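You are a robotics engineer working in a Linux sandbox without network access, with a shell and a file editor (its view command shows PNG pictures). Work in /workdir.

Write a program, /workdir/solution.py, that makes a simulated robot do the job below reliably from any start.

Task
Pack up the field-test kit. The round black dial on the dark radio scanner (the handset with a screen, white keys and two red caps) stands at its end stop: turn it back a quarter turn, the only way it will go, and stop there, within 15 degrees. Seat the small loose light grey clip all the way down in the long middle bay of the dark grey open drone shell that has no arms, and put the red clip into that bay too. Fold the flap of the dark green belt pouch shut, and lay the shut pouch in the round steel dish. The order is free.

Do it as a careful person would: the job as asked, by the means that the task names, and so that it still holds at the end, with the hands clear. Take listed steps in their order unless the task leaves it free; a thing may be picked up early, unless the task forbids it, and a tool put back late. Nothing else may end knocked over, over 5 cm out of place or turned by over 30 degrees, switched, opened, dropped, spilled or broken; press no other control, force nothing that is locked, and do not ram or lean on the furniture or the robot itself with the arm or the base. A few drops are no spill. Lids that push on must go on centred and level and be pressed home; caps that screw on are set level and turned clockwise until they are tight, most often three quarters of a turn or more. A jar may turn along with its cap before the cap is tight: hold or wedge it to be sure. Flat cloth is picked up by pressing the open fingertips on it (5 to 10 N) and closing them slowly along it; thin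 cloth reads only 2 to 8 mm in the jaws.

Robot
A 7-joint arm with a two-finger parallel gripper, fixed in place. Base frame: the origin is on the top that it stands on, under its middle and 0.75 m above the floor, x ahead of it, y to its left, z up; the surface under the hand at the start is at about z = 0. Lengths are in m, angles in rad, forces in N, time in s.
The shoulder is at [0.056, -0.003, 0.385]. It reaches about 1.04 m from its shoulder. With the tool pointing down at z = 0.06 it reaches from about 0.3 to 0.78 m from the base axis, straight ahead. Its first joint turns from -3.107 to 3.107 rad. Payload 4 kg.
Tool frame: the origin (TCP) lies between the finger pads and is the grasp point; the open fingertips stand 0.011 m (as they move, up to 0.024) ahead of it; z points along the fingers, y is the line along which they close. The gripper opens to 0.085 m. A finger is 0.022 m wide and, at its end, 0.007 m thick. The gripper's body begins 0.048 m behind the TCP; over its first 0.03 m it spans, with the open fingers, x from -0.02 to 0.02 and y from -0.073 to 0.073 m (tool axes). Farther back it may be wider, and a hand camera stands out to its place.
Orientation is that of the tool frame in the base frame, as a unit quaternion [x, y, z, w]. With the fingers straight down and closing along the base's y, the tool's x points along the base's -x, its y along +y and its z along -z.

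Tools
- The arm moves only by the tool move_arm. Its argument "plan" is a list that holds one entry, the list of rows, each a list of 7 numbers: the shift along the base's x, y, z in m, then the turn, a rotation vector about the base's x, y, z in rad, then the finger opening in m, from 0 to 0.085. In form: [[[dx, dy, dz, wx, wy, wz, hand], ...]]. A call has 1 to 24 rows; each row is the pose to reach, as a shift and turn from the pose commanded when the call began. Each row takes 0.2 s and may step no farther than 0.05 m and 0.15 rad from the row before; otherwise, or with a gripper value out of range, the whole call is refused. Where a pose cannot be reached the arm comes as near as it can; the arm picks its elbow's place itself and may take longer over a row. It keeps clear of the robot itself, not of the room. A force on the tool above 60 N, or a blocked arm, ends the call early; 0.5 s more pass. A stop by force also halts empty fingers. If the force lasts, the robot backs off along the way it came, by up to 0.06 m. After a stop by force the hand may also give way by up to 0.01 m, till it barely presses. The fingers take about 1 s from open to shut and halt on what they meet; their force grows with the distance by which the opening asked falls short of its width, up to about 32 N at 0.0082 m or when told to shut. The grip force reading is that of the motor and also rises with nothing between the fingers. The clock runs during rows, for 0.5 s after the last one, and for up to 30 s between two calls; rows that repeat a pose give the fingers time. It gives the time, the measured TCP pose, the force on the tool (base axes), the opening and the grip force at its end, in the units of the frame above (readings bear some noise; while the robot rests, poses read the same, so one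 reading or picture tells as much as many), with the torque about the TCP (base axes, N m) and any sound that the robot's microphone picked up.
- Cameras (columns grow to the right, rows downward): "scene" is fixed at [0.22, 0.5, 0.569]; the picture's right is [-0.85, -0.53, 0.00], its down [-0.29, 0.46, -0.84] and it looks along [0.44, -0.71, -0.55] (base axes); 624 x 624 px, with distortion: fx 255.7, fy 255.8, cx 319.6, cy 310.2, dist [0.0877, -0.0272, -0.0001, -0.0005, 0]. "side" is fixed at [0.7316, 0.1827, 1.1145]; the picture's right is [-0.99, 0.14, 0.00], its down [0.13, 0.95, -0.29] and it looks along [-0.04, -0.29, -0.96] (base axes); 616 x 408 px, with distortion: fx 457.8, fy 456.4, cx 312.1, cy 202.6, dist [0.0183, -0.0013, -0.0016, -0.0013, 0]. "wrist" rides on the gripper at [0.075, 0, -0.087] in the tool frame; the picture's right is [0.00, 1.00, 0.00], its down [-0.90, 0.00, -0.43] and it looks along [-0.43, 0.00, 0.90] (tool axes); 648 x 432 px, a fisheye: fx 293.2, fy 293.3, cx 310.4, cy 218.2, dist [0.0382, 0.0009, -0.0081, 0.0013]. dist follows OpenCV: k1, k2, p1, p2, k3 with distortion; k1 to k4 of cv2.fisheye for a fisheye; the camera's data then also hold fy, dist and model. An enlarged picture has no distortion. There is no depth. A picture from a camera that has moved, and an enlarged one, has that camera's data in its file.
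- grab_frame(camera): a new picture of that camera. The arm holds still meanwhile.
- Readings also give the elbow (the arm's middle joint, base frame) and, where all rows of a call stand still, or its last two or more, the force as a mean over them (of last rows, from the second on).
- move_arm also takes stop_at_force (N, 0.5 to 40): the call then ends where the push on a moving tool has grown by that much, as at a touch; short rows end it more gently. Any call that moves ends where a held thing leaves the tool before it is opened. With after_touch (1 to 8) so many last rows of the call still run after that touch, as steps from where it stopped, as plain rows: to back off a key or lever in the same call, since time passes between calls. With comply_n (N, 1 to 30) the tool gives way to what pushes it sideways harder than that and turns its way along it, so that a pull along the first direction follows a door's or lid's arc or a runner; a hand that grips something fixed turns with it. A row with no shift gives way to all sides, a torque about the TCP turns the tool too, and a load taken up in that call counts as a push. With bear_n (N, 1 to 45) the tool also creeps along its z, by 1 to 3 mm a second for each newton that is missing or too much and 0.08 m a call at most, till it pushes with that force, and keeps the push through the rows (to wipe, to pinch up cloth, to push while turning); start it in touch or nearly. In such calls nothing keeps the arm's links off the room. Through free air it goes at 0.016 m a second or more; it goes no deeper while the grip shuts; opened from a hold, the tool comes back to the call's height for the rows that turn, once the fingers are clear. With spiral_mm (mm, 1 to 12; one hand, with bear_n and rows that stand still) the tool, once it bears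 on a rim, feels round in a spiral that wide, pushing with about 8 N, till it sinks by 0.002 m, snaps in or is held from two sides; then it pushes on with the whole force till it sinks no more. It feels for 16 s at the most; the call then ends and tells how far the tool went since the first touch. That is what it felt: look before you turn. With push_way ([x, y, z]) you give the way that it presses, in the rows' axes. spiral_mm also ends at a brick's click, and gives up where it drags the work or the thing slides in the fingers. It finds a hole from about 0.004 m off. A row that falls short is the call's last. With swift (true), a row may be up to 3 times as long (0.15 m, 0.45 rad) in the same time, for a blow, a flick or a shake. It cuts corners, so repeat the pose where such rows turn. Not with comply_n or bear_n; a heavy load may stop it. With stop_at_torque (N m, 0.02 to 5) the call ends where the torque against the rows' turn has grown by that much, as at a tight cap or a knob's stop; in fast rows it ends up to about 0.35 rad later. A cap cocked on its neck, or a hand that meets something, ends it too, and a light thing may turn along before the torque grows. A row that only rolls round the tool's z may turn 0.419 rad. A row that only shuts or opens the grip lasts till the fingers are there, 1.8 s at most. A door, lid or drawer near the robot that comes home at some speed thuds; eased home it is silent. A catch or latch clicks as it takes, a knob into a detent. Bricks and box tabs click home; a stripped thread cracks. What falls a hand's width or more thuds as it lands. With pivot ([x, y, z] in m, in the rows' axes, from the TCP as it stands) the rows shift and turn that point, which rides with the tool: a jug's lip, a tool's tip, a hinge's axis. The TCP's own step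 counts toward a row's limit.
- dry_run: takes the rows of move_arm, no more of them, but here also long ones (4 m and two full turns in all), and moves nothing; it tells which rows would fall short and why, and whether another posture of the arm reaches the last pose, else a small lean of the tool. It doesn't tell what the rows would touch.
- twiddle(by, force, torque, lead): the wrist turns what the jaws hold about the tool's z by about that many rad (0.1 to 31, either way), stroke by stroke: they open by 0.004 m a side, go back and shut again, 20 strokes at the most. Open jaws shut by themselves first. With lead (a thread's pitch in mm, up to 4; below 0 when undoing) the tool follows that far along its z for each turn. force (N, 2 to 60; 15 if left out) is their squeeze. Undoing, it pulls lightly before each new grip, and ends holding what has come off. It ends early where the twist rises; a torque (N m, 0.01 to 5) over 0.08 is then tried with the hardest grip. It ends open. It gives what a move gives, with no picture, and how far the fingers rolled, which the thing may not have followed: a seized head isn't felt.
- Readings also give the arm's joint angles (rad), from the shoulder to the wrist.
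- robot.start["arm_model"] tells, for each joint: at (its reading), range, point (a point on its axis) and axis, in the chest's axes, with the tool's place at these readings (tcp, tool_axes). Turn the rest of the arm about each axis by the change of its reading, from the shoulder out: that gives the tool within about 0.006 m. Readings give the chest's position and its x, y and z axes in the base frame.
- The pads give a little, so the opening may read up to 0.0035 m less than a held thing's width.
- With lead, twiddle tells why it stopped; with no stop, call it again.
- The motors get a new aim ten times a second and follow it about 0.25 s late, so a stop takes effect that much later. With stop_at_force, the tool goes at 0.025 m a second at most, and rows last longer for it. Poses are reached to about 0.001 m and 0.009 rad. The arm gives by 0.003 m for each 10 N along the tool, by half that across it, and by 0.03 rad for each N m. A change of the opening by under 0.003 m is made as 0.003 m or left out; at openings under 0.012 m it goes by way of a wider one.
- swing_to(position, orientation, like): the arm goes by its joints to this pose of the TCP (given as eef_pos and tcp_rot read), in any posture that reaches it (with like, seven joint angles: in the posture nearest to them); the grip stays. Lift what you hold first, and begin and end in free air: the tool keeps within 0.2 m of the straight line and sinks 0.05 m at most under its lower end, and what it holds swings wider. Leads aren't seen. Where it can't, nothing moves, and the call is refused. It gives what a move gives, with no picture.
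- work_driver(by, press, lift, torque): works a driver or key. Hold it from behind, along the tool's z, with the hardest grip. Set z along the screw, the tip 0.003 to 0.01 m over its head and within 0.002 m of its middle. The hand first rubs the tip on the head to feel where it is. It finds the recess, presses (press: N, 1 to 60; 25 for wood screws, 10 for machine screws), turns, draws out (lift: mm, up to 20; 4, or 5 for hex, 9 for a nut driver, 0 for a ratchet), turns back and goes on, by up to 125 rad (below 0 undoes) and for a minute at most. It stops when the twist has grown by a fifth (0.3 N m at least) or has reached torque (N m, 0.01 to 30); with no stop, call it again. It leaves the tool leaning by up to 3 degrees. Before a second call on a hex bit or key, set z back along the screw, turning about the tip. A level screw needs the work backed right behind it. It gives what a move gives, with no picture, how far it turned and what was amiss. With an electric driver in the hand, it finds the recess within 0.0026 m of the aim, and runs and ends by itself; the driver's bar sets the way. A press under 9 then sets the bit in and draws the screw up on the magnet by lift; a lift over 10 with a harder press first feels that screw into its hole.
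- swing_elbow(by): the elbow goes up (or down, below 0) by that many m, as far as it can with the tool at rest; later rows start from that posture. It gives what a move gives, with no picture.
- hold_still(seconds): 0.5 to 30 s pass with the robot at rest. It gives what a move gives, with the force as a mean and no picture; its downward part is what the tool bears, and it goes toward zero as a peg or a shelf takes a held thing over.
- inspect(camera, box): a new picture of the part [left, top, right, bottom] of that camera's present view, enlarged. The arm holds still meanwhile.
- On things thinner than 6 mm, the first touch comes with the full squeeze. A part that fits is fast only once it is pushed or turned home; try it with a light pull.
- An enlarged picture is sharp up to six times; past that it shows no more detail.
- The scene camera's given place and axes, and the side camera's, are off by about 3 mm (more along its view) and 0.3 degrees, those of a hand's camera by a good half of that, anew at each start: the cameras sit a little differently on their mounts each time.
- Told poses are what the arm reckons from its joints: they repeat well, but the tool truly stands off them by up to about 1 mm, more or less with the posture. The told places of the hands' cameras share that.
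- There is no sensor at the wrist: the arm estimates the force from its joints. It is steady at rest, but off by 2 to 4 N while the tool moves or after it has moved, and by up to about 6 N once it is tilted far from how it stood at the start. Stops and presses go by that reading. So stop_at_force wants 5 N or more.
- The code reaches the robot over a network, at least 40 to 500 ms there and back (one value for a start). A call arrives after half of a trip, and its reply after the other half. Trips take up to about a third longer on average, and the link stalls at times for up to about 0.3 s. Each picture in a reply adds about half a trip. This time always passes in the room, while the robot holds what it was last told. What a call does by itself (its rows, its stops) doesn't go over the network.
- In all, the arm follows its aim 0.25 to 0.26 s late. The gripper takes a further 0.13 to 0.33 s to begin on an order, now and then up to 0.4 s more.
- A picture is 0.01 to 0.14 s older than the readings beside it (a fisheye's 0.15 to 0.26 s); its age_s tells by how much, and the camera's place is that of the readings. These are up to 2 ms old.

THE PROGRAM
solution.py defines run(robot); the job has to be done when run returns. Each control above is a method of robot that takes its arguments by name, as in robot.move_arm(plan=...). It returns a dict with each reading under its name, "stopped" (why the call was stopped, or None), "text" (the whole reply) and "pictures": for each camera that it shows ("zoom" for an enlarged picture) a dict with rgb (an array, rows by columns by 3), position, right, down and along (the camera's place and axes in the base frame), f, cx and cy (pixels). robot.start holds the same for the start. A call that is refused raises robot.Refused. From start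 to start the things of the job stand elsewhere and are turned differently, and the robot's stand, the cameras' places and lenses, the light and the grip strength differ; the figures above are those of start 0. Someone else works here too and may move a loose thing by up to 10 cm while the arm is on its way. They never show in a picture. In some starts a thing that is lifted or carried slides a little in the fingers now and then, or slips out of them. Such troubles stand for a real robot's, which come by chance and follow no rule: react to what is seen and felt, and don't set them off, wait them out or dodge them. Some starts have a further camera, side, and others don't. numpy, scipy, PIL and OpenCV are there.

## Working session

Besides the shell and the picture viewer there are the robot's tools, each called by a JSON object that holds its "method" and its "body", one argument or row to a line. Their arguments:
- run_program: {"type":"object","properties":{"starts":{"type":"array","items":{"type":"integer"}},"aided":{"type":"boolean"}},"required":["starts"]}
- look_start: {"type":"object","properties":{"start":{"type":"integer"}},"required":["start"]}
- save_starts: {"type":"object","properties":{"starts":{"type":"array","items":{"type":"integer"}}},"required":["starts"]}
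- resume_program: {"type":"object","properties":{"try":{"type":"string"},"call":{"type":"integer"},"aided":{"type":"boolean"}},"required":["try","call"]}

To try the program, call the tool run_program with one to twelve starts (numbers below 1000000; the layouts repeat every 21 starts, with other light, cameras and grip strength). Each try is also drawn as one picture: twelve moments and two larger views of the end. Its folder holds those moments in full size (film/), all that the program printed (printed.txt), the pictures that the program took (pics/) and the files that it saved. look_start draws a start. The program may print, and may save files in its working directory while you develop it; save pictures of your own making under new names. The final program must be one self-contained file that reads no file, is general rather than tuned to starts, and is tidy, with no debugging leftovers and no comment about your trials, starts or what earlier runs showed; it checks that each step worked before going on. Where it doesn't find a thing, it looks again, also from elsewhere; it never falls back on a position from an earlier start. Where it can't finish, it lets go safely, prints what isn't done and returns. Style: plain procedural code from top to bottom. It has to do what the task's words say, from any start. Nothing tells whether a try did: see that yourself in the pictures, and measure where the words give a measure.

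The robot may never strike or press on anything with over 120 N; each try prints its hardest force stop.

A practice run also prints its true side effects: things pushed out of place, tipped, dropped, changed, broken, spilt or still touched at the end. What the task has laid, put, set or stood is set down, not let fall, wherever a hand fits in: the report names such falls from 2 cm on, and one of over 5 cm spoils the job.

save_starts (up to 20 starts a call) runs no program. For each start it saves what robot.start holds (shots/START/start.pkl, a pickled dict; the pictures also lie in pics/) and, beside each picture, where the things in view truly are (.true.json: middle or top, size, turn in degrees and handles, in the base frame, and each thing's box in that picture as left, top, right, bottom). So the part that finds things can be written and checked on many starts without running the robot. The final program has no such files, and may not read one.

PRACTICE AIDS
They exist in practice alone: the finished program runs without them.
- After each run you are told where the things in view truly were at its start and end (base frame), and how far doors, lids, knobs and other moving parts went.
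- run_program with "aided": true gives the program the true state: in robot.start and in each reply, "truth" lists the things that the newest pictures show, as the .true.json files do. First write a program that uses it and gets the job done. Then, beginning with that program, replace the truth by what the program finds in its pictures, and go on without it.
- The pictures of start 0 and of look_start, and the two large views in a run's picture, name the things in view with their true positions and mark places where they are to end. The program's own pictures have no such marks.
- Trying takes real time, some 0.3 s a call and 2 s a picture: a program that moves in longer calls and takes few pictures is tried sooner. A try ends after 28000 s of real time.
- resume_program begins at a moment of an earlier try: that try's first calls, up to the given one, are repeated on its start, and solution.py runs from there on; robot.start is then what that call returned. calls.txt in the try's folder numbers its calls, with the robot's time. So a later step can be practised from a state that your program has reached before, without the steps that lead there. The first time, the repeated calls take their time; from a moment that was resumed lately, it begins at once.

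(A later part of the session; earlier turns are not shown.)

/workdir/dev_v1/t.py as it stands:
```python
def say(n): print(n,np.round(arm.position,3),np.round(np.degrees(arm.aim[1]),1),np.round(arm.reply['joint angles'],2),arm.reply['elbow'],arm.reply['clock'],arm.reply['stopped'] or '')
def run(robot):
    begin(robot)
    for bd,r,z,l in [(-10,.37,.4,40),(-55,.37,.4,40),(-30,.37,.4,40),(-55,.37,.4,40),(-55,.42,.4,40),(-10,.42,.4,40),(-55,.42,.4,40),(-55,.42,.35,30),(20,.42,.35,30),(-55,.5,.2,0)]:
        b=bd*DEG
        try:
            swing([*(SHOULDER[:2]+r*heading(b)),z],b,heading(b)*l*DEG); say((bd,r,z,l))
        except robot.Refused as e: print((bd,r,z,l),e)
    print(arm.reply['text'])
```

```bash
cd /workdir; cat dev/shapes.py; cat dev/match.py
```

```text
# ---------------------------------------------------------------- what the things look like
# A shape is what a thing shows as it rests on one of its sides. Its points lie on edges: x, y, z (m), the
# heading of the edge's normal, and 1 where the normal is known to point to the lighter side, else 0.

def edge(corners, z, lighter=1, spacing=2.0):
    """Points along a line; lighter is 1 where its left side is the lighter one, -1 where its right, 0 for either."""
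    points = []
    for a, b in zip(np.array(corners[:-1], float), np.array(corners[1:], float)):
        count = max(1, round(np.linalg.norm(b - a) / spacing))
        normal = np.arctan2(*(b - a)[::-1]) + (-1 if lighter < 0 else 1) * np.pi / 2
        points += [[*(a + (b - a) * (k + 0.5) / count) * MM, z * MM, normal, abs(lighter)] for k in range(count)]
    return points


def loop(corners, z, lighter=1, spacing=2.0):
    return edge([*corners, corners[0]], z, lighter, spacing)


def circle(centre, radius, z, lighter=1, count=12):
    return [[*(centre + radius * heading(a)) * MM, z * MM, a + (lighter >= 0) * np.pi, abs(lighter)]
            for a in np.arange(count) * 2 * np.pi / count]


def stripe(corners, width, z, lighter=1, spacing=4.0):
    """Both edges of a light (1) or dark (-1) line."""
    return [[*((x, y) + width / 2 * MM * heading(outward)), height, outward + (lighter > 0) * np.pi, 1]
            for x, y, height, normal, _ in edge(corners, z, 1, spacing) for outward in (normal, normal + np.pi)]


def shape(points, outline=(), grip=None, width=None):
    """The outline is the thing's footprint. The fingertips take it at the point grip, along its y, where it has that width."""
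    points = np.array(points)
    return SimpleNamespace(points=points, top=points[:, 2].max(), outline=outline, grip=grip, width=width)


def clip_shapes(outline, height, grip, width):
    """A clip is a prism: it stands on either end, or lies on one of its sides."""
    corners = np.array(outline)
    shapes = [shape(loop(outline, height), outline, grip, width),
              shape(loop(corners[::-1] * [-1, 1], height), corners * [-1, 1], (-grip[0], *grip[1:]), width)]
    hull = cv2.convexHull(np.float32(corners))[:, 0]
    for a, b in zip(hull, np.roll(hull, -1, 0)):
        if np.linalg.norm(b - a) > 8:
            x, z = ((np.array(loop(outline, 0, spacing=0.2))[:, :2] / MM - a) @ turn(np.arctan2(*(b - a)[::-1]))).T
            x -= (x.min() + x.max()) / 2
            ridge = [(along, z[abs(x - along) < 0.8].max()) for along in np.linspace(x.min() + 0.5, x.max() - 0.5, 11)]
            ends = [[along * MM, side * height / 2 * MM, level * MM, -side * np.pi / 2, 1] for along, level in ridge for side in (-1, 1)]
            footprint = [(x.min(), height / 2), (x.min(), -height / 2), (x.max(), -height / 2), (x.max(), height / 2)]
            shapes.append(shape(ends + edge(footprint[:2], ridge[0][1]) + edge(footprint[2:], ridge[-1][1]),
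                                footprint, (0, 0, z.max() - 9), height))
    return shapes


def plain(r, g, b):
    return 0.3 * r + 0.5 * g + 0.2 * b


def bluish(r, g, b):
    return b + 0.3 * (g - r)


def reddish(r, g, b):
    return (r + g) / 2 * np.clip((r - g - 20) / 15, 0, 1)


def thing(name, shapes, cell, size, least, colour=plain, carried=False):
    """cell: the grid of the search; size: the patch that a picture takes in; least: the share of its edges that must show."""
    return SimpleNamespace(name=name, shapes=shapes, shape=shapes[0], pose=None, cell=cell * MM, size=size * MM,
                           least=least, colour=colour, carried=carried)


BAY_WALLS = [(-39.2, 18.2), (48.0, 18.5), (44.6, -18.3), (-42.2, -18.5)]
SHELL_LEFT = [(-40.2, 20.6), (-38.3, 25.4), (-33.6, 32.7), (-27.4, 39.3), (-22.5, 42.7), (-18.1, 43.8),
    (-12.8, 42.5), (-6.7, 39.0), (-0.4, 34.7), (8.1, 31.0), (19.2, 27.8), (29.9, 26.2), (38.2, 26.0)]
SHELL_RIGHT = [(48.2, 26.8), (56.8, 27.9), (64.3, 26.8), (69.7, 23.5), (72.6, 17.2), (72.6, 7.5), (71.1, -5.9),
    (69.8, -19.1), (67.3, -25.5), (62.9, -29.7), (55.3, -31.3), (43.4, -29.9), (32.5, -27.9),
    (21.0, -27.7), (10.6, -29.0), (0.4, -32.8), (-8.4, -37.2), (-16.5, -42.6), (-22.8, -45.2),
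    (-27.7, -44.5), (-34.0, -39.2), (-39.3, -31.3), (-43.3, -22.6)]
RIM, BAY_FLOOR, BAY_SIDE, BAY_END, BLOCK_FACE = 32, 2.7, 17.4, 45.3, -14.3
SHELL = thing("drone shell", [shape(stripe(BAY_WALLS, 1.9, RIM) + stripe(SHELL_LEFT, 2.2, RIM, spacing=6)
                                    + stripe(SHELL_RIGHT, 2.2, RIM, spacing=6), SHELL_LEFT + SHELL_RIGHT)],
              cell=2, size=150, least=0.5)

GREY_OUTLINE = [(-12.1, 8.5), (-10.2, -8.6), (-2.4, -8.7), (-2.4, -4.4), (12.2, -4.3), (11, 8.4)]
GREY = thing("grey clip", clip_shapes(GREY_OUTLINE, 19, grip=(0, 0, 11), width=17.3),
             cell=1.2, size=70, least=0.7, colour=bluish, carried=True)

RED_OUTLINE = [(-13, -8.5), (-1, -13.4), (-1, -2.9), (13.4, -2.4), (13.5, 6.1), (-1.1, 6.4), (-1.3, 13.5), (-7, 13.3),
               (-7.1, 9.8), (-13.5, 10.1)]
RED = thing("red clip", clip_shapes(RED_OUTLINE, 21.3, grip=(13.4, 1.8, 14), width=8.7),
            cell=1.4, size=70, least=0.55, colour=reddish, carried=True)

HINGE, POUCH_MIDDLE = (51.5, 2), 2.5
POUCH = thing("pouch", [shape(stripe([(-30, -14.7), (-12.3, 0), (-30, 14.7)], 1.0, 31, spacing=2.5) + circle((29, 0), 6, 31, 0, 10)
                              + edge([(-40, 21.7), (48, 21.7)], 31, 0, 5) + edge([(-40, -21.7), (48, -21.7)], 31, 0, 5),
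                              [(-50, -24), (53, -24), (53, 24), (-50, 24)], width=40)],
              cell=1.6, size=150, least=0.55, carried=True)

DISH_FLOOR = 14
DISH = thing("dish", [shape(circle((0, 0), 74.8, 42, 0, 60) + circle((0, 0), 63, DISH_FLOOR, 0, 30))],
             cell=2, size=210, least=0.45)

KEYS = [(-33, -17), (-42.3, -17), (-23.7, -17), (-33, -25.2), (-33, -8.8)]
DIAL_AXIS = (-30.3, 24.6)
SCANNER = thing("scanner", [shape(sum((circle(key, 3.1, 33, 1, 8) for key in KEYS), []) + circle(DIAL_AXIS, 7, 42, 1, 12)
                                  + loop([(-15.2, -32), (52, -32), (52, 21.2), (-15.2, 21.2)], 26, 0, 6))],
                cell=1.8, size=150, least=0.5)

DIAL_MARKS = [[7.4 * heading(angle), 8.6 * heading(angle)] for angle in np.arange(-54, 55, 18) * DEG]
DIAL = thing("dial", [shape(circle((0, 0), 7.05, 42, 1, 36) + sum((stripe(mark, 1.0, 42, spacing=0.4) for mark in DIAL_MARKS), []),
                            width=22)],
             cell=0.3, size=45, least=0.7)


# ---------------------------------------------------------------- matching shapes to pictures
# A fit may change: a shape's shift (0 to 2) and turn (3 to 5) in its own axes, and the camera's place on the hand (6 to 8).

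LEVEL, IN_HAND, ANYHOW, MOUNT = [0, 1, 5], [0, 2, 4], [0, 1, 2, 3, 4, 5], [6, 7, 8]


def tone(view, colour, blur):
    """The logarithm of a mix of a picture's colours, smoothed by so many pixels."""
    mix = np.maximum(colour(*np.moveaxis(view["rgb"].astype(np.float32), 2, 0)), 0)
    return cv2.GaussianBlur(np.log(mix + 25), (0, 0), max(blur, 0.7))


def pixel_size(view, point):
    return np.linalg.norm(point - view["position"]) / view["f"]


def sample(image, view, points):
    """A picture's values where points of the base frame show; not a number outside the picture."""
    pixels = project(view, points).astype(np.float32)
    return cv2.remap(image, pixels[..., 0], pixels[..., 1], cv2.INTER_LINEAR, borderValue=np.nan)


def edge_offsets(view, image, points, normals, signed, reach):
    """For each point: how far along its normal the best edge lies, and how clear that edge is (0 to 1)."""
    pixel = pixel_size(view, points.mean(0))
    step = max(pixel / 2, reach / 12)
    steps = np.arange(-np.ceil(reach / step) - 2, np.ceil(reach / step) + 3) * step
    profile = sample(image, view, points[:, None] + steps[:, None] * normals[:, None])
    slope = np.nan_to_num(profile[:, 2:] - profile[:, :-2])
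    slope = np.where(signed[:, None], slope, np.abs(slope))
    before, middle, after = slope[:, :-2], slope[:, 1:-1], slope[:, 2:]
    peaks = np.where((middle > before) & (middle >= after) & (middle > 0), middle, 0)
    best = np.arange(len(points)), np.argmax(peaks * np.exp(-(steps[2:-2] / reach) ** 2), axis=1)
    between = (after[best] - before[best]) / np.maximum(4 * middle[best] - 2 * (before[best] + after[best]), 1e-6)
    contrast = peaks[best] / (2 * step) * pixel
    return steps[2:-2][best[1]] + np.clip(between, -0.5, 0.5) * step, contrast ** 2 / (contrast ** 2 + 0.015 ** 2)


def fit(thing, shape, pose, views, free=LEVEL):
    """Draws a shape onto the edges in the pictures. The match holds its pose and the share of its edges that show there."""
    mount = np.zeros(3)
    middle = placed(pose, [0, 0, shape.top])
    grain = max(*(pixel_size(view, middle) for view in views), 0.35 * MM)
    images = [tone(view, thing.colour, 0.3 * MM / pixel_size(view, middle)) for view in views]
    damping = np.diag(np.repeat([1e-3, 1e-6, 1e-3], 3)[free])
    for reach in np.geomspace(1.5 * thing.cell if free == LEVEL else 4 * MM, 2 * grain, 7):
        points, axes = placed(pose, shape.points[:, :3]), pose[:3, :3]
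        normals = heading(shape.points[:, 3]).T @ axes[:, :2].T
        terms, edges = [], []
        for view, image in zip(views, images):
            view = {**view, "position": view["position"] + view["hand"] @ mount}
            rays = points - view["position"]
            shift = normals - np.outer(np.sum(normals * rays, 1) / (rays @ axes[:, 2]), axes[:, 2])
            terms.append(np.c_[shift @ axes, np.cross(points - pose[:3, 3], shift) @ axes, -shift @ view["hand"]])
            edges.append(edge_offsets(view, image, points, normals, shape.points[:, 4] > 0, reach))
        terms, (offsets, weights) = np.vstack(terms)[:, free], np.hstack(edges)
        change, misses = np.zeros(9), offsets
        for _ in range(5):
            weighted = terms.T * weights / (1 + (misses / (0.4 * reach)) ** 2)
            change[free] = np.linalg.solve(weighted @ terms + damping, weighted @ offsets)
            misses = offsets - terms @ change[free]
        pose, mount = pose @ frame(change[:3], change[5], (-change[4], change[3])), mount + change[6:]
    return SimpleNamespace(shape=shape, pose=pose, mount=mount, share=np.mean(weights * np.exp(-(misses / (1.2 * grain)) ** 4)))


def candidates(thing, shape, views, ground, radius, count=3):
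    """The poses on a square of a plane at which the edges in the pictures best agree with a shape."""
    extent = np.hypot(*shape.points[:, :2].T).max()
    margin, inner = int(extent / thing.cell) + 2, 2 * int(radius / thing.cell) + 1
    fine = 2 if thing.cell > 0.6 * MM else 1
    side = inner + 2 * margin
    ticks = (np.arange(side * fine) - (side * fine - 1) / 2) * thing.cell / fine
    levels = shape.top + np.round((shape.points[:, 2] - shape.top) / (3 * MM)) * 3 * MM
    answers = {}
    for level in np.unique(levels):
        plane = placed(ground, np.dstack(np.broadcast_arrays(ticks, ticks[:, None], level)))
        slope, room = np.zeros(plane.shape[:2], np.complex64), np.zeros(plane.shape[:2])
        for view in views:
            scale = view["f"] * abs(view["along"][2]) / abs(view["position"][2] - level)
            image = sample(tone(view, thing.colour, 0.5 * thing.cell / fine * scale), view, plane)
            inside = cv2.distanceTransform(np.isfinite(image).astype(np.uint8), cv2.DIST_L1, 3) - 2
            gradient = (cv2.Sobel(image, -1, 1, 0) + 1j * cv2.Sobel(image, -1, 0, 1)) / 8
            slope, room = np.where(inside > room, gradient, slope), np.maximum(inside, room)
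        strength, direction = np.abs(slope) ** 2 / (np.abs(slope) ** 2 + 0.03 ** 2), np.angle(slope)
        for k in range(16):
            answer = np.float32(strength * np.maximum(np.cos(direction - k * np.pi / 8), 0) ** 4)
            answers[level, k, 1] = cv2.dilate(answer, np.ones((fine, fine)))[fine - 1::fine, fine - 1::fine].copy()
        for k in range(16):
            answers[level, k, 0] = np.maximum(answers[level, k, 1], answers[level, (k + 8) % 16, 1])
    best, best_yaw = np.full((inner, inner), -1, np.float32), np.zeros((inner, inner))
    for yaw in np.arange(0, 2 * np.pi, 1.3 * thing.cell / extent) if thing is not DISH else [0.0]:
        total = np.zeros_like(best)
        cells = np.rint(shape.points[:, :2] @ turn(yaw).T / thing.cell).astype(int) + margin
        for (column, row), level, (normal, signed) in zip(cells, levels, shape.points[:, 3:]):
            total += answers[level, round((normal + yaw) / (np.pi / 8)) % 16, signed][row:row + inner, column:column + inner]
        best_yaw[total > best] = yaw
        best = np.maximum(best, total)
    poses = []
    for _ in range(count):
        row, column = np.unravel_index(np.argmax(best), best.shape)
        poses.append(ground @ frame([*((np.array([column, row]) - inner // 2) * thing.cell), 0], best_yaw[row, column]))
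        cv2.circle(best, (int(column), int(row)), max(2, int(0.3 * extent / thing.cell)), -1, -1)
    return poses
```

```bash
cd /workdir; cat dev_v1/task.py; cat dev_v1/debug.py
```

```text
# ---------------------------------------------------------------- finding the things

def spot(thing, place, radius, least=None):
    """Looks from where the hand is for a thing within a radius of a place. Notes its pose and gives it, or None."""
    view = picture(np.add(place[:3], [0, 0, thing.points[:, 2].mean()]), thing.size + 2 * max(0, radius - 0.015))
    if view is None:
        return None
    fits = [fit(thing, pose, [view]) for pose in candidates(thing, [view], place, radius, 3, place[2])]
    pose, share, _ = max(fits, key=lambda result: result[1])
    if share < (least or thing.least):
        return None
    places[thing.name], arm.view = pose, view
    return pose


def survey(things):
    """Searches the desk from high up, turning to new parts of it until all these things are found."""
    first = bearing(places[SHELL.name]) if SHELL.name in places else -10 * DEG
    missing = list(things)
    for direction in (first, -55 * DEG, -30 * DEG, 15 * DEG):
        outward = heading(direction)
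        travel([*(SHOULDER[:2] + 0.40 * outward), 0.48], direction, 33 * DEG * outward)
        tiles = [enlarge([left, top, left + 160, top + 160]) for top in (0, 140) for left in (90, 235, 380)]
        for thing in list(missing):
            guesses = candidates(thing, tiles, SHOULDER[:2] + 0.72 * outward, 0.42, 3)
            if any(spot(thing, guess, 0.008) is not None for guess in guesses):
                missing.remove(thing)
        if not missing:
            break
    return not missing


def look_over(place, aside=0.0):
    """Brings the camera over a place; far out, the hand leans to get there."""
    direction = bearing(place)
    distance = min(np.linalg.norm(place[:2] - SHOULDER[:2]) - 0.03, 0.84)
    position = SHOULDER[:2] + turn(direction) @ [distance, aside]
    travel([*position, TRAVEL], direction, np.clip((distance - 0.58) / 0.26, 0, 1) * 35 * DEG * heading(direction))


def find(thing):
    """Looks for a thing where it was last seen, then round about and from other sides, then all over the desk."""
    for searched in (False, True):
        if thing.name in places:
            place = places[thing.name]
            for aside in (0.0, 0.05, -0.05):
                look_over(place, aside)
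                if spot(thing, place, 0.015) is not None:
                    return places[thing.name]
                if spot(thing, [*place[:2], 0], 0.12) is not None:
                    look_over(places[thing.name])
                    spot(thing, places[thing.name], 0.015)
                    return places[thing.name]
        if searched or not survey([thing]):
            return None


def measure_camera_mount():
    """Seen from three sides the shell has to stand at one place: that tells how far the camera is off."""
    for _ in range(3):
        shell = find(SHELL)
        if shell is None:
            return
        views = []
        for side in (0, -100 * DEG, 100 * DEG):
            travel([*shell[:2], TRAVEL], bearing(shell) + side)
            views.append(picture(shell[:3] + [0, 0, RIM * MM], SHELL.size))
        pose, share, error = fit(SHELL, shell, views, free_mount=True)
        if share > 0.7:
            places[SHELL.name], arm.mount_error = pose, arm.mount_error + error
            return


def point_on(pose, x, y, z=0.0):
    """A point given in mm in the frame of a thing."""
    return np.array([*(pose[:2] + turn(pose[3]) @ [x * MM, y * MM]), pose[2] + z * MM])


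def seen_from(pose, point):
    """Where a point lies in the frame of a thing, in mm."""
    return (point[:2] - pose[:2]) @ turn(pose[3]) / MM


def room_for(points, others):
    """How near (m) any of these points of the desk comes to the other things."""
    hulls = [cv2.convexHull(np.float32([point_on(places[other.name], *corner)[:2] for corner in other.outline]))
             for other in others if other.name in places]
    return min([-cv2.pointPolygonTest(hull, (point[0], point[1]), True) for hull in hulls for point in points], default=1.0)


def feel_down(position, force=6, step=0.004):
    """Goes gently to a position and stops at a touch. Gives how far short of it the hand ended."""
    move(position, step=step, stop_at_force=force)
    return np.linalg.norm(arm.position - position)


# ---------------------------------------------------------------- the pouch

def flap_is_shut(pouch):
    """In the newest picture: the shut flap hides the end of the lettering and leaves its beginning."""
    image = tone(arm.view, POUCH.colour, 0.7)
    contrast = [np.nanstd(sample(image, arm.view, np.array([[point_on(pouch, x, y, 31) for x in np.linspace(left, left + 8, 30)]
                                                            for y in np.linspace(-13.5, -9, 12)])))
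                for left in (-19, 0)]
    return contrast[1] < 0.4 * contrast[0]


def fold_flap(pouch):
    """Pushes the flap round its hinge with the shut fingers, and presses it home."""
    def pusher(angle, clearance=0.0):
        x, z = turn(angle) @ [36 + clearance, 42.5] + HINGE
        return point_on(pouch, x + PAD_WIDTH / 2, 0, z + tip_length(0) / MM)

    yaw = nearest(pouch[3] + np.pi, bearing(pouch))
    if abs(yaw - bearing(pouch)) > 135 * DEG:
        yaw = nearest(pouch[3], bearing(pouch))
    rise()
    set_fingers(0)
    travel(pusher(0, 9) + [0, 0, 0.04], yaw)
    pouch = spot(POUCH, pouch, 0.015, least=0.4)
    if pouch is not None:
        move(pusher(0, 9) + [0, 0, 0.03], nearest(pouch[3], arm.aim[1], np.pi))
        if feel_down(pusher(0, 9), force=8) < 3 * MM:
            follow([(pusher(angle), arm.aim[1], UPRIGHT) for angle in np.arange(0, 91, 5) * DEG])
            feel_down(arm.aim[0] - [0, 0, 0.008], step=0.002)
    rise()
    set_fingers(WIDE)


def shut_pouch():
    for _ in range(4):
        pouch = find(POUCH)
        if pouch is None:
            return False
        if flap_is_shut(pouch):
            return True
        fold_flap(pouch)
    return False


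def pouch_grip(pouch, direction, along):
    """The hand's pose for a grip on the pouch's sides, leaning along it, with the fingertips so far (mm) past its middle."""
    lean = POUCH_LEAN * heading(direction)
    tips = point_on(pouch, POUCH_MIDDLE, 0, 23) + [*(along * MM * heading(direction)), 0]
    return tips - tool_axes(direction, lean)[:, 2] * tip_length(POUCH_WIDTH), direction, lean


def room_at_pouch(pouch, direction, along):
    frame = np.array([*point_on(pouch, POUCH_MIDDLE, 0), direction])
    fingers = [point_on(frame, along + x, y) for x in range(-35, 10, 5) for y in (-42, -29, 29, 42)]
    return room_for(fingers, (SHELL, GREY, RED))


def carry_pouch(pouch, direction, along):
    """Picks the pouch up and lays it in the dish."""
    position, direction, lean = pouch_grip(pouch, direction, along)
    rise()
    set_fingers(0.058)
    travel(position + [0, 0, 0.065], direction, lean)
    pouch = spot(POUCH, pouch, 0.015, least=0.4)
    if pouch is None:
        return
    position, direction, lean = pouch_grip(pouch, nearest(pouch[3], arm.aim[1], np.pi), along)
    move(position + [0, 0, 0.03], direction, lean)
    if feel_down(position, force=8) > 4 * MM or abs(set_fingers(0) - POUCH_WIDTH) > 6 * MM:
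        set_fingers(0.058)
        return
    lift = np.array([0, 0, 0.055])
    held = move(position + lift, step=0.01)
    for _ in range(3):
        dish = places[DISH.name]
        direction = bearing(dish)
        goal = np.array([*(dish[:2] - POUCH_MIDDLE * MM * heading(direction + pouch[3] - arm.aim[1])), 0, direction + pouch[3] - arm.aim[1]])
        position, direction, lean = pouch_grip(goal, direction, along)
        held = held and move(position + lift, direction, lean, step=0.02)
        pouch = goal
        if not held or spot(DISH, dish, 0.12, least=0.3) is None or np.linalg.norm(places[DISH.name] - dish) < 2 * MM:
            break
    if held:
        move(position + [0, 0, DISH_FLOOR * MM + 0.012], step=0.01, stop_at_force=6)
        feel_down(position + [0, 0, DISH_FLOOR * MM - 0.004], force=5, step=0.002)
        places[POUCH.name] = goal + [0, 0, DISH_FLOOR * MM, 0]
    else:
        places[POUCH.name] = np.array([*arm.position[:2], 0, 0])
    set_fingers(0.056)
    move(arm.aim[0] + [*(-0.02 * heading(arm.aim[1])), 0.06], step=0.015)


def stow_pouch(insist):
    for _ in range(4):
        if not shut_pouch():
            return False
        pouch = places[POUCH.name]
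        if DISH.name in places and np.linalg.norm(pouch[:2] - places[DISH.name][:2]) < 0.025:
            return True
        if find(DISH) is None:
            return False
        direction = nearest(pouch[3], bearing(pouch), np.pi)
        along = max((-15, -20, -10, -25, -5), key=lambda a: min(room_at_pouch(pouch, direction, a), 5 * MM))
        if room_at_pouch(pouch, direction, along) < 3 * MM and not insist:
            return False
        carry_pouch(pouch, direction, along)
        rise()
        set_fingers(WIDE)
    return False


# ---------------------------------------------------------------- the clips

def pick_clip(clip, grip, opening, width, goal_yaw):
    """Takes a clip at a point of it (mm), closing along its y, with the hand turned so that it can bring the clip
    to that yaw in the bay. Gives the hand's yaw for that, or None if the grip failed."""
    pose, shell = places[clip.name], places[SHELL.name]
    flip = min((0, np.pi), key=lambda f: max(abs(nearest(pose[3] + f - bearing(pose))), abs(nearest(goal_yaw + f - bearing(shell)))))
    ahead = np.array([0, 0, tip_length(width)])
    travel(point_on(pose, *grip) + ahead + [0, 0, 0.05], pose[3] + flip)
    pose = spot(clip, pose, 0.015)
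    if pose is None:
        return None
    position = point_on(pose, *grip) + ahead
    set_fingers(opening)
    move(position + [0, 0, 0.028], nearest(pose[3] + flip, arm.aim[1]))
    if feel_down(position, force=8) > 3 * MM or abs(set_fingers(0) - width) > 2.5 * MM:
        set_fingers(opening)
        return None
    if not move(position + [0, 0, CLIP_LIFT], step=0.01):
        return None
    return flip


def hover_over_bay(grasp_at):
    """Carries the held clip over its place in the bay, and makes sure that the shell is still there."""
    for _ in range(4):
        shell = places[SHELL.name]
        position, yaw, lean = grasp_at(shell)
        if not move(position + [0, 0, CLIP_LIFT - BAY_FLOOR * MM], nearest(yaw, bearing(shell)), lean, step=0.015):
            return False
        if spot(SHELL, shell, 0.015, least=0.3) is None and spot(SHELL, shell, 0.12, least=0.3) is None:
            return False
        if np.linalg.norm(places[SHELL.name][:2] - shell[:2]) < 4 * MM:
            position, yaw, lean = grasp_at(places[SHELL.name])
            return move(position + [0, 0, CLIP_LIFT - BAY_FLOOR * MM - 0.005], nearest(yaw, arm.aim[1]), lean)
    return False


def in_bay(pose):
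    x, y = seen_from(places[SHELL.name], pose)
    return -40 < x < 45 and abs(y) < 13


def seat_grey():
    """The clip is set down tipped away from the bay's end wall: so the fingers fit in and room is left for the red one."""
    def grasp_at(shell):
        up = np.array([-np.sin(GREY_LEAN), np.cos(GREY_LEAN)])
        x, z = turn(GREY_LEAN) @ [8.6, 10] + up * tip_length(GREY_WIDTH) / MM + [GREY_PLACE, BAY_FLOOR]
        return point_on(shell, x, -0.5, z), shell[3] + np.pi / 2 + flip, GREY_LEAN * heading(shell[3])

    for _ in range(4):
        grey = find(GREY)
        if grey is None:
            return False
        if in_bay(grey):
            return True
        flip = pick_clip(GREY, (0, 0, 10), 0.026, GREY_WIDTH, places[SHELL.name][3] + np.pi / 2)
        if flip is not None and hover_over_bay(grasp_at):
            shell = places[SHELL.name]
            feel_down(grasp_at(shell)[0] - [0, 0, 0.003], force=5, step=0.003)
            set_fingers(0.0205)
            move(arm.aim[0] - 0.04 * tool_axes(*arm.aim[1:])[:, 2], step=0.005)
            places[GREY.name] = np.array([*point_on(shell, GREY_PLACE + 8.6, -0.5, BAY_FLOOR), shell[3] + np.pi / 2])
        rise()
        set_fingers(WIDE)
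    return False


def put_red():
    def grasp_at(shell):
        x = (BLOCK_FACE + GREY_PLACE) / 2 - 3.1 + 14.5
        return point_on(shell, x, 1.5, RIM - 2.5 + tip_length(RED_WIDTH) / MM - 12.8), shell[3] + flip, UPRIGHT

    for _ in range(4):
        red = find(RED)
        if red is None:
            return False
        if in_bay(red):
            return True
        flip = pick_clip(RED, (14.5, 2.5, 14), 0.02, RED_WIDTH, places[SHELL.name][3])
        if flip is not None and hover_over_bay(grasp_at):
            shell = places[SHELL.name]
            feel_down(grasp_at(shell)[0] + [0, 0, 0.0128], force=5, step=0.003)
            set_fingers(0.013)
            move(arm.aim[0] + [0, 0, 0.03], step=0.008)
            places[RED.name] = np.array([*point_on(shell, 0, 0, BAY_FLOOR), shell[3]])
        rise()
        set_fingers(WIDE)
    return False


# ---------------------------------------------------------------- the dial

def dial_grip(dial, direction, tilt):
    """The hand's pose with the pads on the dial's sides, their lowest corner just over the scanner's top."""
    lean = tilt * heading(direction)
    axes = tool_axes(direction, lean)
    crossing = np.array([*dial[:2], (29.5 + 5 * np.sin(tilt)) * MM])
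    return crossing + axes[:, 0] * (PAD_WIDTH / 2 - 5) * MM - axes[:, 2] * tip_length(DIAL_WIDTH), direction, lean


def least_tilt(dial):
    """The least lean of the hand with which the arm reaches the dial all through a stroke."""
    for tilt in np.arange(10, 61, 2) * DEG:
        position, direction, lean = dial_grip(dial, bearing(dial) + STROKE / 2, tilt)
        if np.linalg.norm(position - tool_axes(direction, lean)[:, 2] * HAND - SHOULDER) < 0.70:
            break
    return tilt


def stroke_dial(dial, angle):
    """Turns the dial anticlockwise by an angle, swinging the hand round the dial's axis."""
    tilt, first = least_tilt(dial), bearing(dial) - angle / 2
    position, direction, lean = dial_grip(dial, first, tilt)
    set_fingers(0.032)
    travel(position + [0, 0, 0.035], direction, lean)
    dial = spot(DIAL, dial, 0.006)
    if dial is not None:
        position = dial_grip(dial, first, tilt)[0]
        move(position + [0, 0, 0.02])
        if feel_down(position, force=8) < 3 * MM and abs(set_fingers(0.016) - DIAL_WIDTH) < 3 * MM:
            follow([dial_grip(dial, first + angle * k / 16, tilt) for k in [*range(1, 17), 16]])
        set_fingers(0.032)
    move(arm.aim[0] + [0, 0, 0.03], step=0.01)
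    rise()
    set_fingers(WIDE)


def turn_dial():
    for _ in range(7):
        scanner = find(SCANNER)
        if scanner is None:
            return False
        dial = spot(DIAL, point_on(scanner, *DIAL_AXIS), 0.006)
        if dial is None:
            continue
        if arm.dial_goal is None:
            arm.dial_goal = dial[3] - scanner[3] + np.pi / 2
        left = nearest(arm.dial_goal - (dial[3] - scanner[3]))
        if abs(left) < 7 * DEG:
            return True
        stroke_dial(dial, np.clip(left, -STROKE, STROKE))
    return False


# ---------------------------------------------------------------- the job

def run(robot):
    arm.robot, arm.opening, arm.mount_error, arm.dial_goal = robot, WIDE, np.zeros(3), None
    places.clear()
    read(robot.start)
    aim_where_it_stands()
    survey([SHELL, POUCH, GREY, RED, SCANNER, DISH])
    measure_camera_mount()
    for insist in (False, True):
        done = {"the shut pouch in the dish": stow_pouch(insist), "the grey clip in the bay": seat_grey(),
                "the red clip in the bay": put_red(), "the dial": turn_dial()}
    rise(0.2)
    print("Not done: " + ", ".join(step for step in done if not done[step]) if not all(done.values()) else "All done.")


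import time as _t
_log=open('log.txt','w'); _T={}; _n=[0]
def _p(*a): print(f"[{_n[0]} {getattr(arm,'reply',{'clock':0})['clock']:.0f}]",*a,file=_log,flush=True)
def _r(a,k=1): return np.round(np.array(a,float)*k,1).tolist()
_names={'drone shell':'spare shell bay','grey clip':'grey printed clip','red clip':'red printed clip','pouch':'nylon belt pouch','scanner':'radio scanner','dial':'scanner tuning dial','dish':'steel parts dish'}
def _wrap(name,after):
    f=globals()[name]
    def g(*a,**k):
        r=f(*a,**k); after(r,*a,**k); return r
    globals()[name]=g
_shares=[]
_wrap('fit',lambda r,*a,**k:(_shares.append(round(float(r[1]),2)), k and _p('fit',k,round(r[1],2),_r(r[0][:3],1e3),_r(r[2],1e3))))
def _spot(r,thing,place,radius,*a,**k):
    t=_T.get(_names.get(thing.name)); s=''
    if t: s=f"truth {_r(t.get('centre',t.get('top')),1e3)} y{t.get('yaw','')} t{t.get('tilt','')} {t.get('now','')}"
    _p('spot',thing.name,radius,_shares[-6:],None if r is None else (_r(r[:3],1e3),round(float(np.degrees(nearest(r[3]))),1)),s); _shares.clear()
_wrap('spot',_spot)
def _st(): return f"p{_r(arm.position,1e3)} J{np.round(arm.reply['joint angles'],1).tolist()} elb{np.round(arm.reply['elbow'],2).tolist()} w{arm.width*1e3:.1f}"
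_wrap('follow',lambda r,poses,**k:_p(' follow',r,_st(),'err',_r(arm.position-poses[-1][0],1e3),'F',arm.reply['contact_force'],(arm.reply['stopped'] or '')[:90],arm.reply.get('sound','')))
_wrap('set_fingers',lambda r,w:_p(' fingers',w,round(r*1e3,1),arm.reply['gripper_force'],arm.reply['contact_force']))
_wrap('flap_is_shut',lambda r,*a:_p('flap shut',r,_T.get('pouch flap',{}).get('now')))
_run=run
def run(robot):
    class W:
        Refused=robot.Refused; start=robot.start
        def __getattr__(s,n):
            def f(**k):
                try: r=getattr(robot,n)(**k)
                except robot.Refused as e: _p('REFUSED',n,e); raise
                _n[0]+=1
                for t in r.get('truth',[]): _T[t['name']]=t
                if n=='swing_to': _p(' swing',_r(r['eef_pos'],1e3),np.round(r['joint angles'],1).tolist(),r['stopped'] or '')
                if 'sound' in r.get('text','') or 'heard' in r.get('text',''): _p('TEXT',[l for l in r['text'].split('\n') if 'sound' in l or 'heard' in l])
                return r
            return f
    _run(W())
```

```bash
cd /workdir; cat dev/lib.py; cat dev/lg.sh dev/pc.py dev/lay.py; cat /tmp/t.py
```

```text
import sys; sys.path.insert(0,'/workdir/dev')
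for _f in ('motion','shapes','match'): exec(compile(open(f'/workdir/dev/{_f}.py').read(),_f,'exec'))
import time,glob,json,re,pickle
np.set_printoptions(precision=2,suppress=True,linewidth=200)
def zooms(run):
    ins=[int(l.split()[0]) for l in open(f'/workdir/runs/{run}/calls.txt') if 'inspect' in l]
    return dict(zip(ins,sorted(glob.glob(f'/workdir/runs/{run}/pics/*_zoom.png'))))
def view_of(run,call,mount=(0,0,0)):
    f=zooms(run)[call]; v=json.load(open(f[:-3]+'json')); v={k:(np.array(x) if isinstance(x,list) else x) for k,x in v.items()}
    v['rgb']=cv2.imread(f)[:,:,::-1].copy(); v['hand']=np.eye(3); v['position']=v['position']+np.array(mount)*MM; return v
def show(pose): return f"{np.round(pose[:3,3]*1e3,1).tolist()} y{np.degrees(nearest(yaw_of(pose))):.0f} t{np.degrees(tilt(pose)):.0f}"
def overlay(view,shape,pose,size=500,gamma=1.0):
    im=(255*(view['rgb'][:,:,::-1]/255.)**gamma).astype(np.uint8); s=size/max(im.shape[:2]); im=cv2.resize(im,None,fx=s,fy=s,interpolation=cv2.INTER_AREA)
    for x,y in project(view,placed(pose,shape.points[:,:3]))*s: cv2.circle(im,(int(x*16),int(y*16)),24,(0,255,0),-1,cv2.LINE_AA,4)
    return im
def tile(ims,n):
    H=max(i.shape[0] for i in ims); W=max(i.shape[1] for i in ims); M=np.zeros(((len(ims)+n-1)//n*H,n*W,3),np.uint8)
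    for k,i in enumerate(ims): M[(k//n)*H:(k//n)*H+i.shape[0],(k%n)*W:(k%n)*W+i.shape[1]]=i
    return M
#!/bin/sh
# usage: lg.sh run from to
awk -v a=$2 -v b=$3 '{n=substr($1,2)+0; if(n>=a&&n<=b) print}' /workdir/runs/$1/log.txt | sed 's/ elb\[[^]]*\]//; s/stopped in row \([0-9]*\): the force on the tool changed by as much.*/TOUCH r\1/; s/, /,/g' | cut -c1-${4:-170}
# usage: pc.py run ncols size callno... -> /tmp/a.png with the zoom picture taken in these calls (n-th zoom mapping through calls.txt)
import sys,glob,subprocess,re
run,n,sz=sys.argv[1:4]
calls=[l for l in open(f'/workdir/runs/{run}/calls.txt') if re.match(r'\s*\d+',l)]
ins=[int(re.match(r'\s*(\d+)',l).group(1)) for l in calls if 'inspect' in l]
fs=sorted(glob.glob(f'/workdir/runs/{run}/pics/*_zoom.png'))
m=dict(zip(ins,fs))
subprocess.run(['python3','/workdir/dev/tile.py','/tmp/a.png',n,sz]+[m[int(c)] for c in sys.argv[4:]])
import pickle, json, glob, numpy as np
def things(s):
    T={}
    for f in glob.glob(f'/workdir/shots/{s}/pics/*.true.json'):
        for t in json.load(open(f))['things']: T[t['name']]=t
    return T
def start(s): return pickle.load(open(f'/workdir/shots/{s}/start.pkl','rb'))
def ctr(t): return np.array(t.get('centre',t.get('top')))
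if __name__=='__main__':
  for s in list(range(21))+[21,22,34]:
    st=start(s); T=things(s)
    b=T['spare shell bay']; a=np.radians(b['yaw']); R=np.array([[np.cos(a),np.sin(a)],[-np.sin(a),np.cos(a)]])
    k=T.get('printed socket block')
    def pol(n):
        if n not in T: return '-'
        c=ctr(T[n]); return f"{np.hypot(c[0]-.06,c[1]):.2f}@{np.degrees(np.arctan2(c[1],c[0]-.06)):.0f}"
    print(s,np.round(st['eef_pos'],2),np.round(st['joint angles'],1),'blk',k and np.round(R@(ctr(k)-ctr(b))[:2]*1000),'bay',pol('spare shell bay'),b['yaw'],'dial',pol('scanner tuning dial'),'pouch',pol('nylon belt pouch'),T['nylon belt pouch']['yaw'],'dish',pol('steel parts dish'),'g',pol('grey printed clip'),'r',pol('red printed clip'))
  for n,t in things(0).items(): print(n,ctr(t),t.get('size'),t.get('yaw'))
exec(open('/workdir/dev/lib.py').read())
for t in (GREY,RED): print([(len(s.points),round(s.top*1e3,1),np.round(np.ptp(s.outline,axis=0),1).tolist()) for s in t.shapes])
ims=[]
# held pouch, start 3 and 7 and 1
for run,tcp,yaw in (('013_start3',(998.7,-39.7,92.1),177.5),('013_start7',(926.9,-95.3,90.8),173.7)):
    v=view_of(run,47); d=(yaw-180)*DEG
    nominal=frame(np.array(tcp)*MM+[*(heading(d)*(0.0203*np.sin(52*DEG)+0.015+0.0025)),-0.0203*np.cos(52*DEG)-0.023],yaw*DEG)
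    t0=time.time()
    ms=[fit(POUCH,POUCH.shape,nominal@offset(20,0,31,0,(a*DEG,0))@offset(-20,0,-31),[v],IN_HAND) for a in range(-50,51,10)]
    m=max(ms,key=lambda m:m.share); print(run,show(nominal),[round(float(k.share),2) for k in ms],show(m.pose),lean_of(m.pose)/DEG,time.time()-t0)
    ims.append(overlay(v,POUCH.shape,m.pose,800)[100:500,200:600])
# tumbled red
for run,call,p in (('013_start8',122,(0.498,-0.013,0)),('013_start2',96,(0.645,-0.065,0.0027)),('013_start5',95,(0.645,-0.065,0.0027)),('013_start9',None,None),('013_start3',96,(0.645,-0.065,0.0027)),('013_start4',95,(0.645,-0.065,0.0027))):
    if call is None: continue
    v=view_of(run,call); t0=time.time()
    ms=[max((fit(RED,s,c,[v]) for c in candidates(RED,s,[v],frame(p),0.03)),key=lambda m:m.share) for s in RED.shapes]
    m=max(ms,key=lambda m:m.share); print(run,[round(float(k.share),2) for k in ms],show(m.pose),time.time()-t0)
    ims.append(overlay(v,m.shape,m.pose,400))
cv2.imwrite('/tmp/a.png',tile(ims,4))
```

View /workdir/start0/pics/000_side.png

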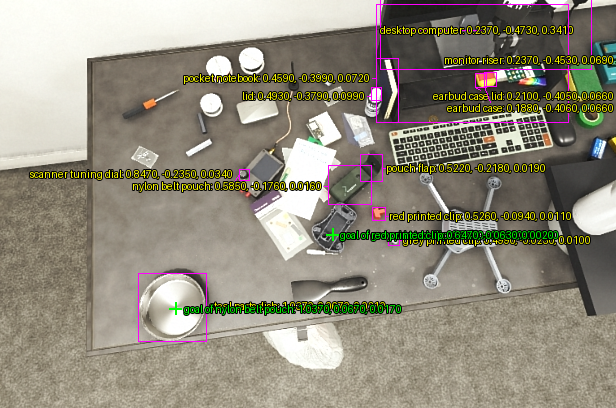

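```bash
cd /workdir; ls runs; ls runs/013_start4 runs/013_start4/film; python3 dev/lay.py | cut -c1-220; cat dev/exp0.py; cat dev/tile.py
```

```text
003_start0
004_start0
005_start0
006_start0
007_start0
008_start0
008_start13
009_start13
010_start0
011_start11
011_start13
011_start16
011_start20
011_start3
011_start6
011_start7
011_start9
012_start0
013_start1
013_start10
013_start2
013_start3
013_start4
013_start5
013_start6
013_start7
013_start8
013_start9
014_start7
015_start3
016_start5
runs/013_start4:
calls.txt
film
film.png
log.txt
pics
printed.txt
solution.py

runs/013_start4/film:
00_0s.png
01_24s.png
02_44s.png
03_71s.png
04_93s.png
05_112s.png
06_126s.png
07_153s.png
08_179s.png
09_211s.png
10_236s.png
11_271s.png
0 [ 0.28 -0.36  0.29] [-1.   0.4  0.1  1.8 -0.   1.  -2.1] blk None bay 0.59@-6 -131.0 dial 0.82@-17 pouch 0.55@-19 -146.0 dish 0.98@4 g 0.44@-3 r 0.48@-11
1 [ 0.41 -0.31  0.32] [-0.6  0.4  0.2  1.6 -0.1  1.1 -2.3] blk None bay 0.54@-7 -131.0 dial 0.77@-18 pouch 0.51@-20 -146.0 dish 0.97@-5 g 0.42@5 r 0.41@12
2 [ 0.46 -0.31  0.32] [-0.6  0.5  0.2  1.4 -0.1  1.2 -2.4] blk None bay 0.59@-6 -131.0 dial 0.82@-17 pouch 0.55@-19 -146.0 dish 0.95@3 g 0.48@-8 r 0.46@-0
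3 [ 0.34 -0.37  0.27] [-0.9  0.5  0.1  1.6 -0.   1.  -2.2] blk None bay 0.59@-6 -131.0 dial 0.82@-17 pouch 0.49@-18 84.0 dish 0.97@-2 g 0.50@13 r 0.47@-2
4 [0.41 0.28 0.27] [ 0.5  0.5 -0.2  1.7  0.1  0.9  2.4] blk None bay 0.59@-6 -131.0 dial 0.82@-17 pouch 0.55@-19 -146.0 dish 0.95@-10 g 0.50@13 r 0.47@-3
5 [0.46 0.02 0.34] [-0.8  0.6 -1.3  1.7  0.6  1.3  2.5] blk [-23.   4.] bay 0.59@-6 -131.0 dial 0.82@-17 pouch 0.55@-19 -146.0 dish 0.93@-2 g 0.44@3 r 0.47@-11
6 [ 0.27 -0.37  0.28] [-1.   0.4  0.1  1.8 -0.   1.  -2. ] blk None bay 0.64@-6 -131.0 dial 0.87@-16 pouch 0.60@-17 -146.0 dish 0.95@-1 g 0.51@12 r 0.51@-3
7 [0.47 0.27 0.35] [ 0.3  0.5 -0.4  1.4  0.2  1.3  2.4] blk None bay 0.54@-7 -131.0 dial 0.77@-18 pouch 0.44@-21 84.0 dish 0.91@-6 g 0.45@-7 r 0.42@16
8 [0.41 0.09 0.25] [-0.4  0.5 -0.8  2.   0.5  0.9  2.4] blk [-23.   4.] bay 0.59@-6 -131.0 dial 0.82@-17 pouch 0.50@-24 -102.0 dish 0.97@5 g 0.45@5 r 0.44@-2
9 [ 0.49 -0.24  0.34] [-0.2  0.5  0.4  1.4 -0.2  1.2 -2.4] blk None bay 0.59@-6 -131.0 dial 0.82@-17 pouch 0.51@-24 -91.0 dish 0.91@2 g 0.49@-13 r 0.44@1
10 [0.54 0.07 0.28] [-0.4  0.8 -1.   1.5  0.7  1.2  2.4] blk [-23.   4.] bay 0.59@-6 -131.0 dial 0.82@-17 pouch 0.52@-21 1.0 dish 0.91@-2 g 0.46@-15 r 0.46@-3
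11 [0.58 0.15 0.25] [-0.1  0.8 -0.7  1.4  0.5  1.1  2.5] blk [-23.   4.] bay 0.54@-7 -131.0 dial 0.77@-18 pouch 0.41@-14 -99.0 dish 0.87@2 g 0.40@17 r 0.40@-1
12 [0.49 0.08 0.35] [-0.5  0.5 -1.   1.6  0.5  1.3  2.5] blk [-23.   4.] bay 0.59@-6 -131.0 dial 0.82@-17 pouch 0.55@-19 -146.0 dish 0.95@4 g 0.48@3 r 0.49@12
13 [ 0.3  -0.35  0.35] [-0.9  0.3  0.1  1.7 -0.   1.2 -2.1] blk [-24.   4.] bay 0.61@-55 -176.0 dial 0.85@-64 pouch 0.55@-72 -91.0 dish 0.95@-47 g 0.50@-52 r 0.50@-58
14 [0.54 0.06 0.26] [-0.4  0.8 -0.9  1.6  0.7  1.1  2.5] blk [-23.   4.] bay 0.59@-6 -131.0 dial 0.82@-17 pouch 0.55@-19 -146.0 dish 0.94@2 g 0.46@-18 r 0.49@-8
15 [ 0.49 -0.23  0.35] [-0.2  0.5  0.5  1.4 -0.2  1.3 -2.4] blk None bay 0.54@-7 -131.0 dial 0.77@-18 pouch 0.49@-22 -2.0 dish 0.86@-3 g 0.41@-4 r 0.42@-16
16 [ 0.58 -0.14  0.24] [ 0.1  0.8  0.7  1.4 -0.5  1.1 -2.5] blk [-23.   4.] bay 0.59@-6 -131.0 dial 0.82@-17 pouch 0.51@-20 3.0 dish 0.95@4 g 0.44@10 r 0.53@-26
17 [ 0.49 -0.23  0.34] [-0.1  0.5  0.6  1.5 -0.3  1.3 -2.4] blk None bay 0.54@-7 -131.0 dial 0.77@-18 pouch 0.51@-20 -146.0 dish 0.93@-11 g 0.40@11 r 0.43@-10
18 [ 0.51 -0.18  0.27] [ 0.   0.6  0.6  1.6 -0.4  1.1 -2.4] blk None bay 0.54@-7 -131.0 dial 0.77@-18 pouch 0.51@-20 -146.0 dish 0.89@2 g 0.44@6 r 0.41@-1
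19 [ 0.32 -0.37  0.26] [-0.9  0.5  0.1  1.7 -0.   0.9 -2.1] blk None bay 0.59@-6 -131.0 dial 0.82@-17 pouch 0.55@-19 -146.0 dish 0.93@3 g 0.44@6 r 0.48@-10
20 [ 0.31 -0.44  0.3 ] [-1.   0.6  0.1  1.4 -0.   1.1 -2.1] blk [-24.   4.] bay 0.61@-55 -176.0 dial 0.85@-64 pouch 0.56@-71 -127.0 dish 0.96@-58 g 0.48@-48 r 0.51@-59
21 [ 0.26 -0.38  0.32] [-1.   0.4  0.1  1.7 -0.   1.1 -2. ] blk None bay 0.59@-6 -131.0 dial 0.82@-17 pouch 0.55@-19 -146.0 dish 0.98@4 g 0.44@-3 r 0.48@-11
22 [0.38 0.18 0.25] [ 0.1  0.4 -0.6  2.   0.3  0.8  2.4] blk [-23.   4.] bay 0.54@-7 -131.0 dial 0.77@-18 pouch 0.51@-20 -146.0 dish 0.97@-5 g 0.42@5 r 0.41@12
34 [ 0.41 -0.36  0.34] [-0.8  0.5  0.1  1.4 -0.   1.2 -2.3] blk [-24.   4.] bay 0.61@-55 -176.0 dial 0.85@-64 pouch 0.55@-72 -91.0 dish 0.95@-47 g 0.50@-52 r 0.50@-58
scanner tuning dial [ 0.847 -0.235  0.034] None None
grey printed clip [ 0.499 -0.023  0.01 ] [0.027, 0.027, 0.019] -84.0
spare shell bay [ 0.647 -0.063  0.002] [0.096, 0.032] -131.0
red printed clip [ 0.526 -0.094  0.011] [0.03, 0.026, 0.021] 156.0
pouch flap [ 0.522 -0.218  0.019] None None
nylon belt pouch [ 0.585 -0.176  0.016] [0.099, 0.048, 0.033] -146.0
steel parts dish [1.037 0.067 0.021] [0.15, 0.146, 0.042] 139.0
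desktop computer [ 0.237 -0.473  0.341] [0.49, 0.14, 0.405] -178.0
computer power button [ 0.171 -0.435  0.147] None None
monitor riser [ 0.237 -0.453  0.069] [0.419, 0.21, 0.138] -178.0
earbud case lid [ 0.21  -0.405  0.066] None None
earbud case [ 0.188 -0.406  0.066] [0.029, 0.052, 0.021] -178.0
lid [ 0.493 -0.379  0.099] [0.024, 0.024, 0.016] 155.0
pocket notebook [ 0.459 -0.399  0.072] [0.016, 0.094, 0.143] -178.0
f eight key [ 0.278 -0.31   0.01 ] None None
f seven key [ 0.296 -0.309  0.01 ] None None

def setup(robot, mount=(0,0,0)):
    arm.robot, arm.opening, arm.mount_error, arm.dial_goal = robot, WIDE, np.array(mount)*MM, None
    r = robot.hold_still(seconds=0.5)
    r = {**r, 'pictures': robot.grab_frame(camera='wrist')['pictures']}
    type(robot).start = r
    read(r); aim_where_it_stands(); arm.opening = min(arm.width, WIDE)
def truth(name):
    arm.robot.inspect(camera='wrist', box=[110,20,510,420])
    t=_T[name]; _p('TRUTH', name, _r(t.get('centre',t.get('top')),1e3), 'y',t.get('yaw'), 't',t.get('tilt')); return t
import sys, cv2, numpy as np
out=sys.argv[1]; n=int(sys.argv[2]); sz=int(sys.argv[3]); fs=sys.argv[4:]
ims=[]
for f in fs:
    im=cv2.imread(f); s=sz/max(im.shape[:2]); im=cv2.resize(im,None,fx=s,fy=s,interpolation=cv2.INTER_AREA if s<1 else cv2.INTER_CUBIC)
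    lab='/'.join(f.split('/')[-2:])[-34:]
    cv2.putText(im,lab,(3,14),0,0.45,(0,0,0),3);cv2.putText(im,lab,(3,14),0,0.45,(0,255,255),1)
    ims.append(im)
H=max(i.shape[0] for i in ims); W=max(i.shape[1] for i in ims)
R=(len(ims)+n-1)//n
M=np.zeros((R*H,n*W,3),np.uint8)
for k,i in enumerate(ims):
    M[(k//n)*H:(k//n)*H+i.shape[0],(k%n)*W:(k%n)*W+i.shape[1]]=i
cv2.imwrite(out,M)
```

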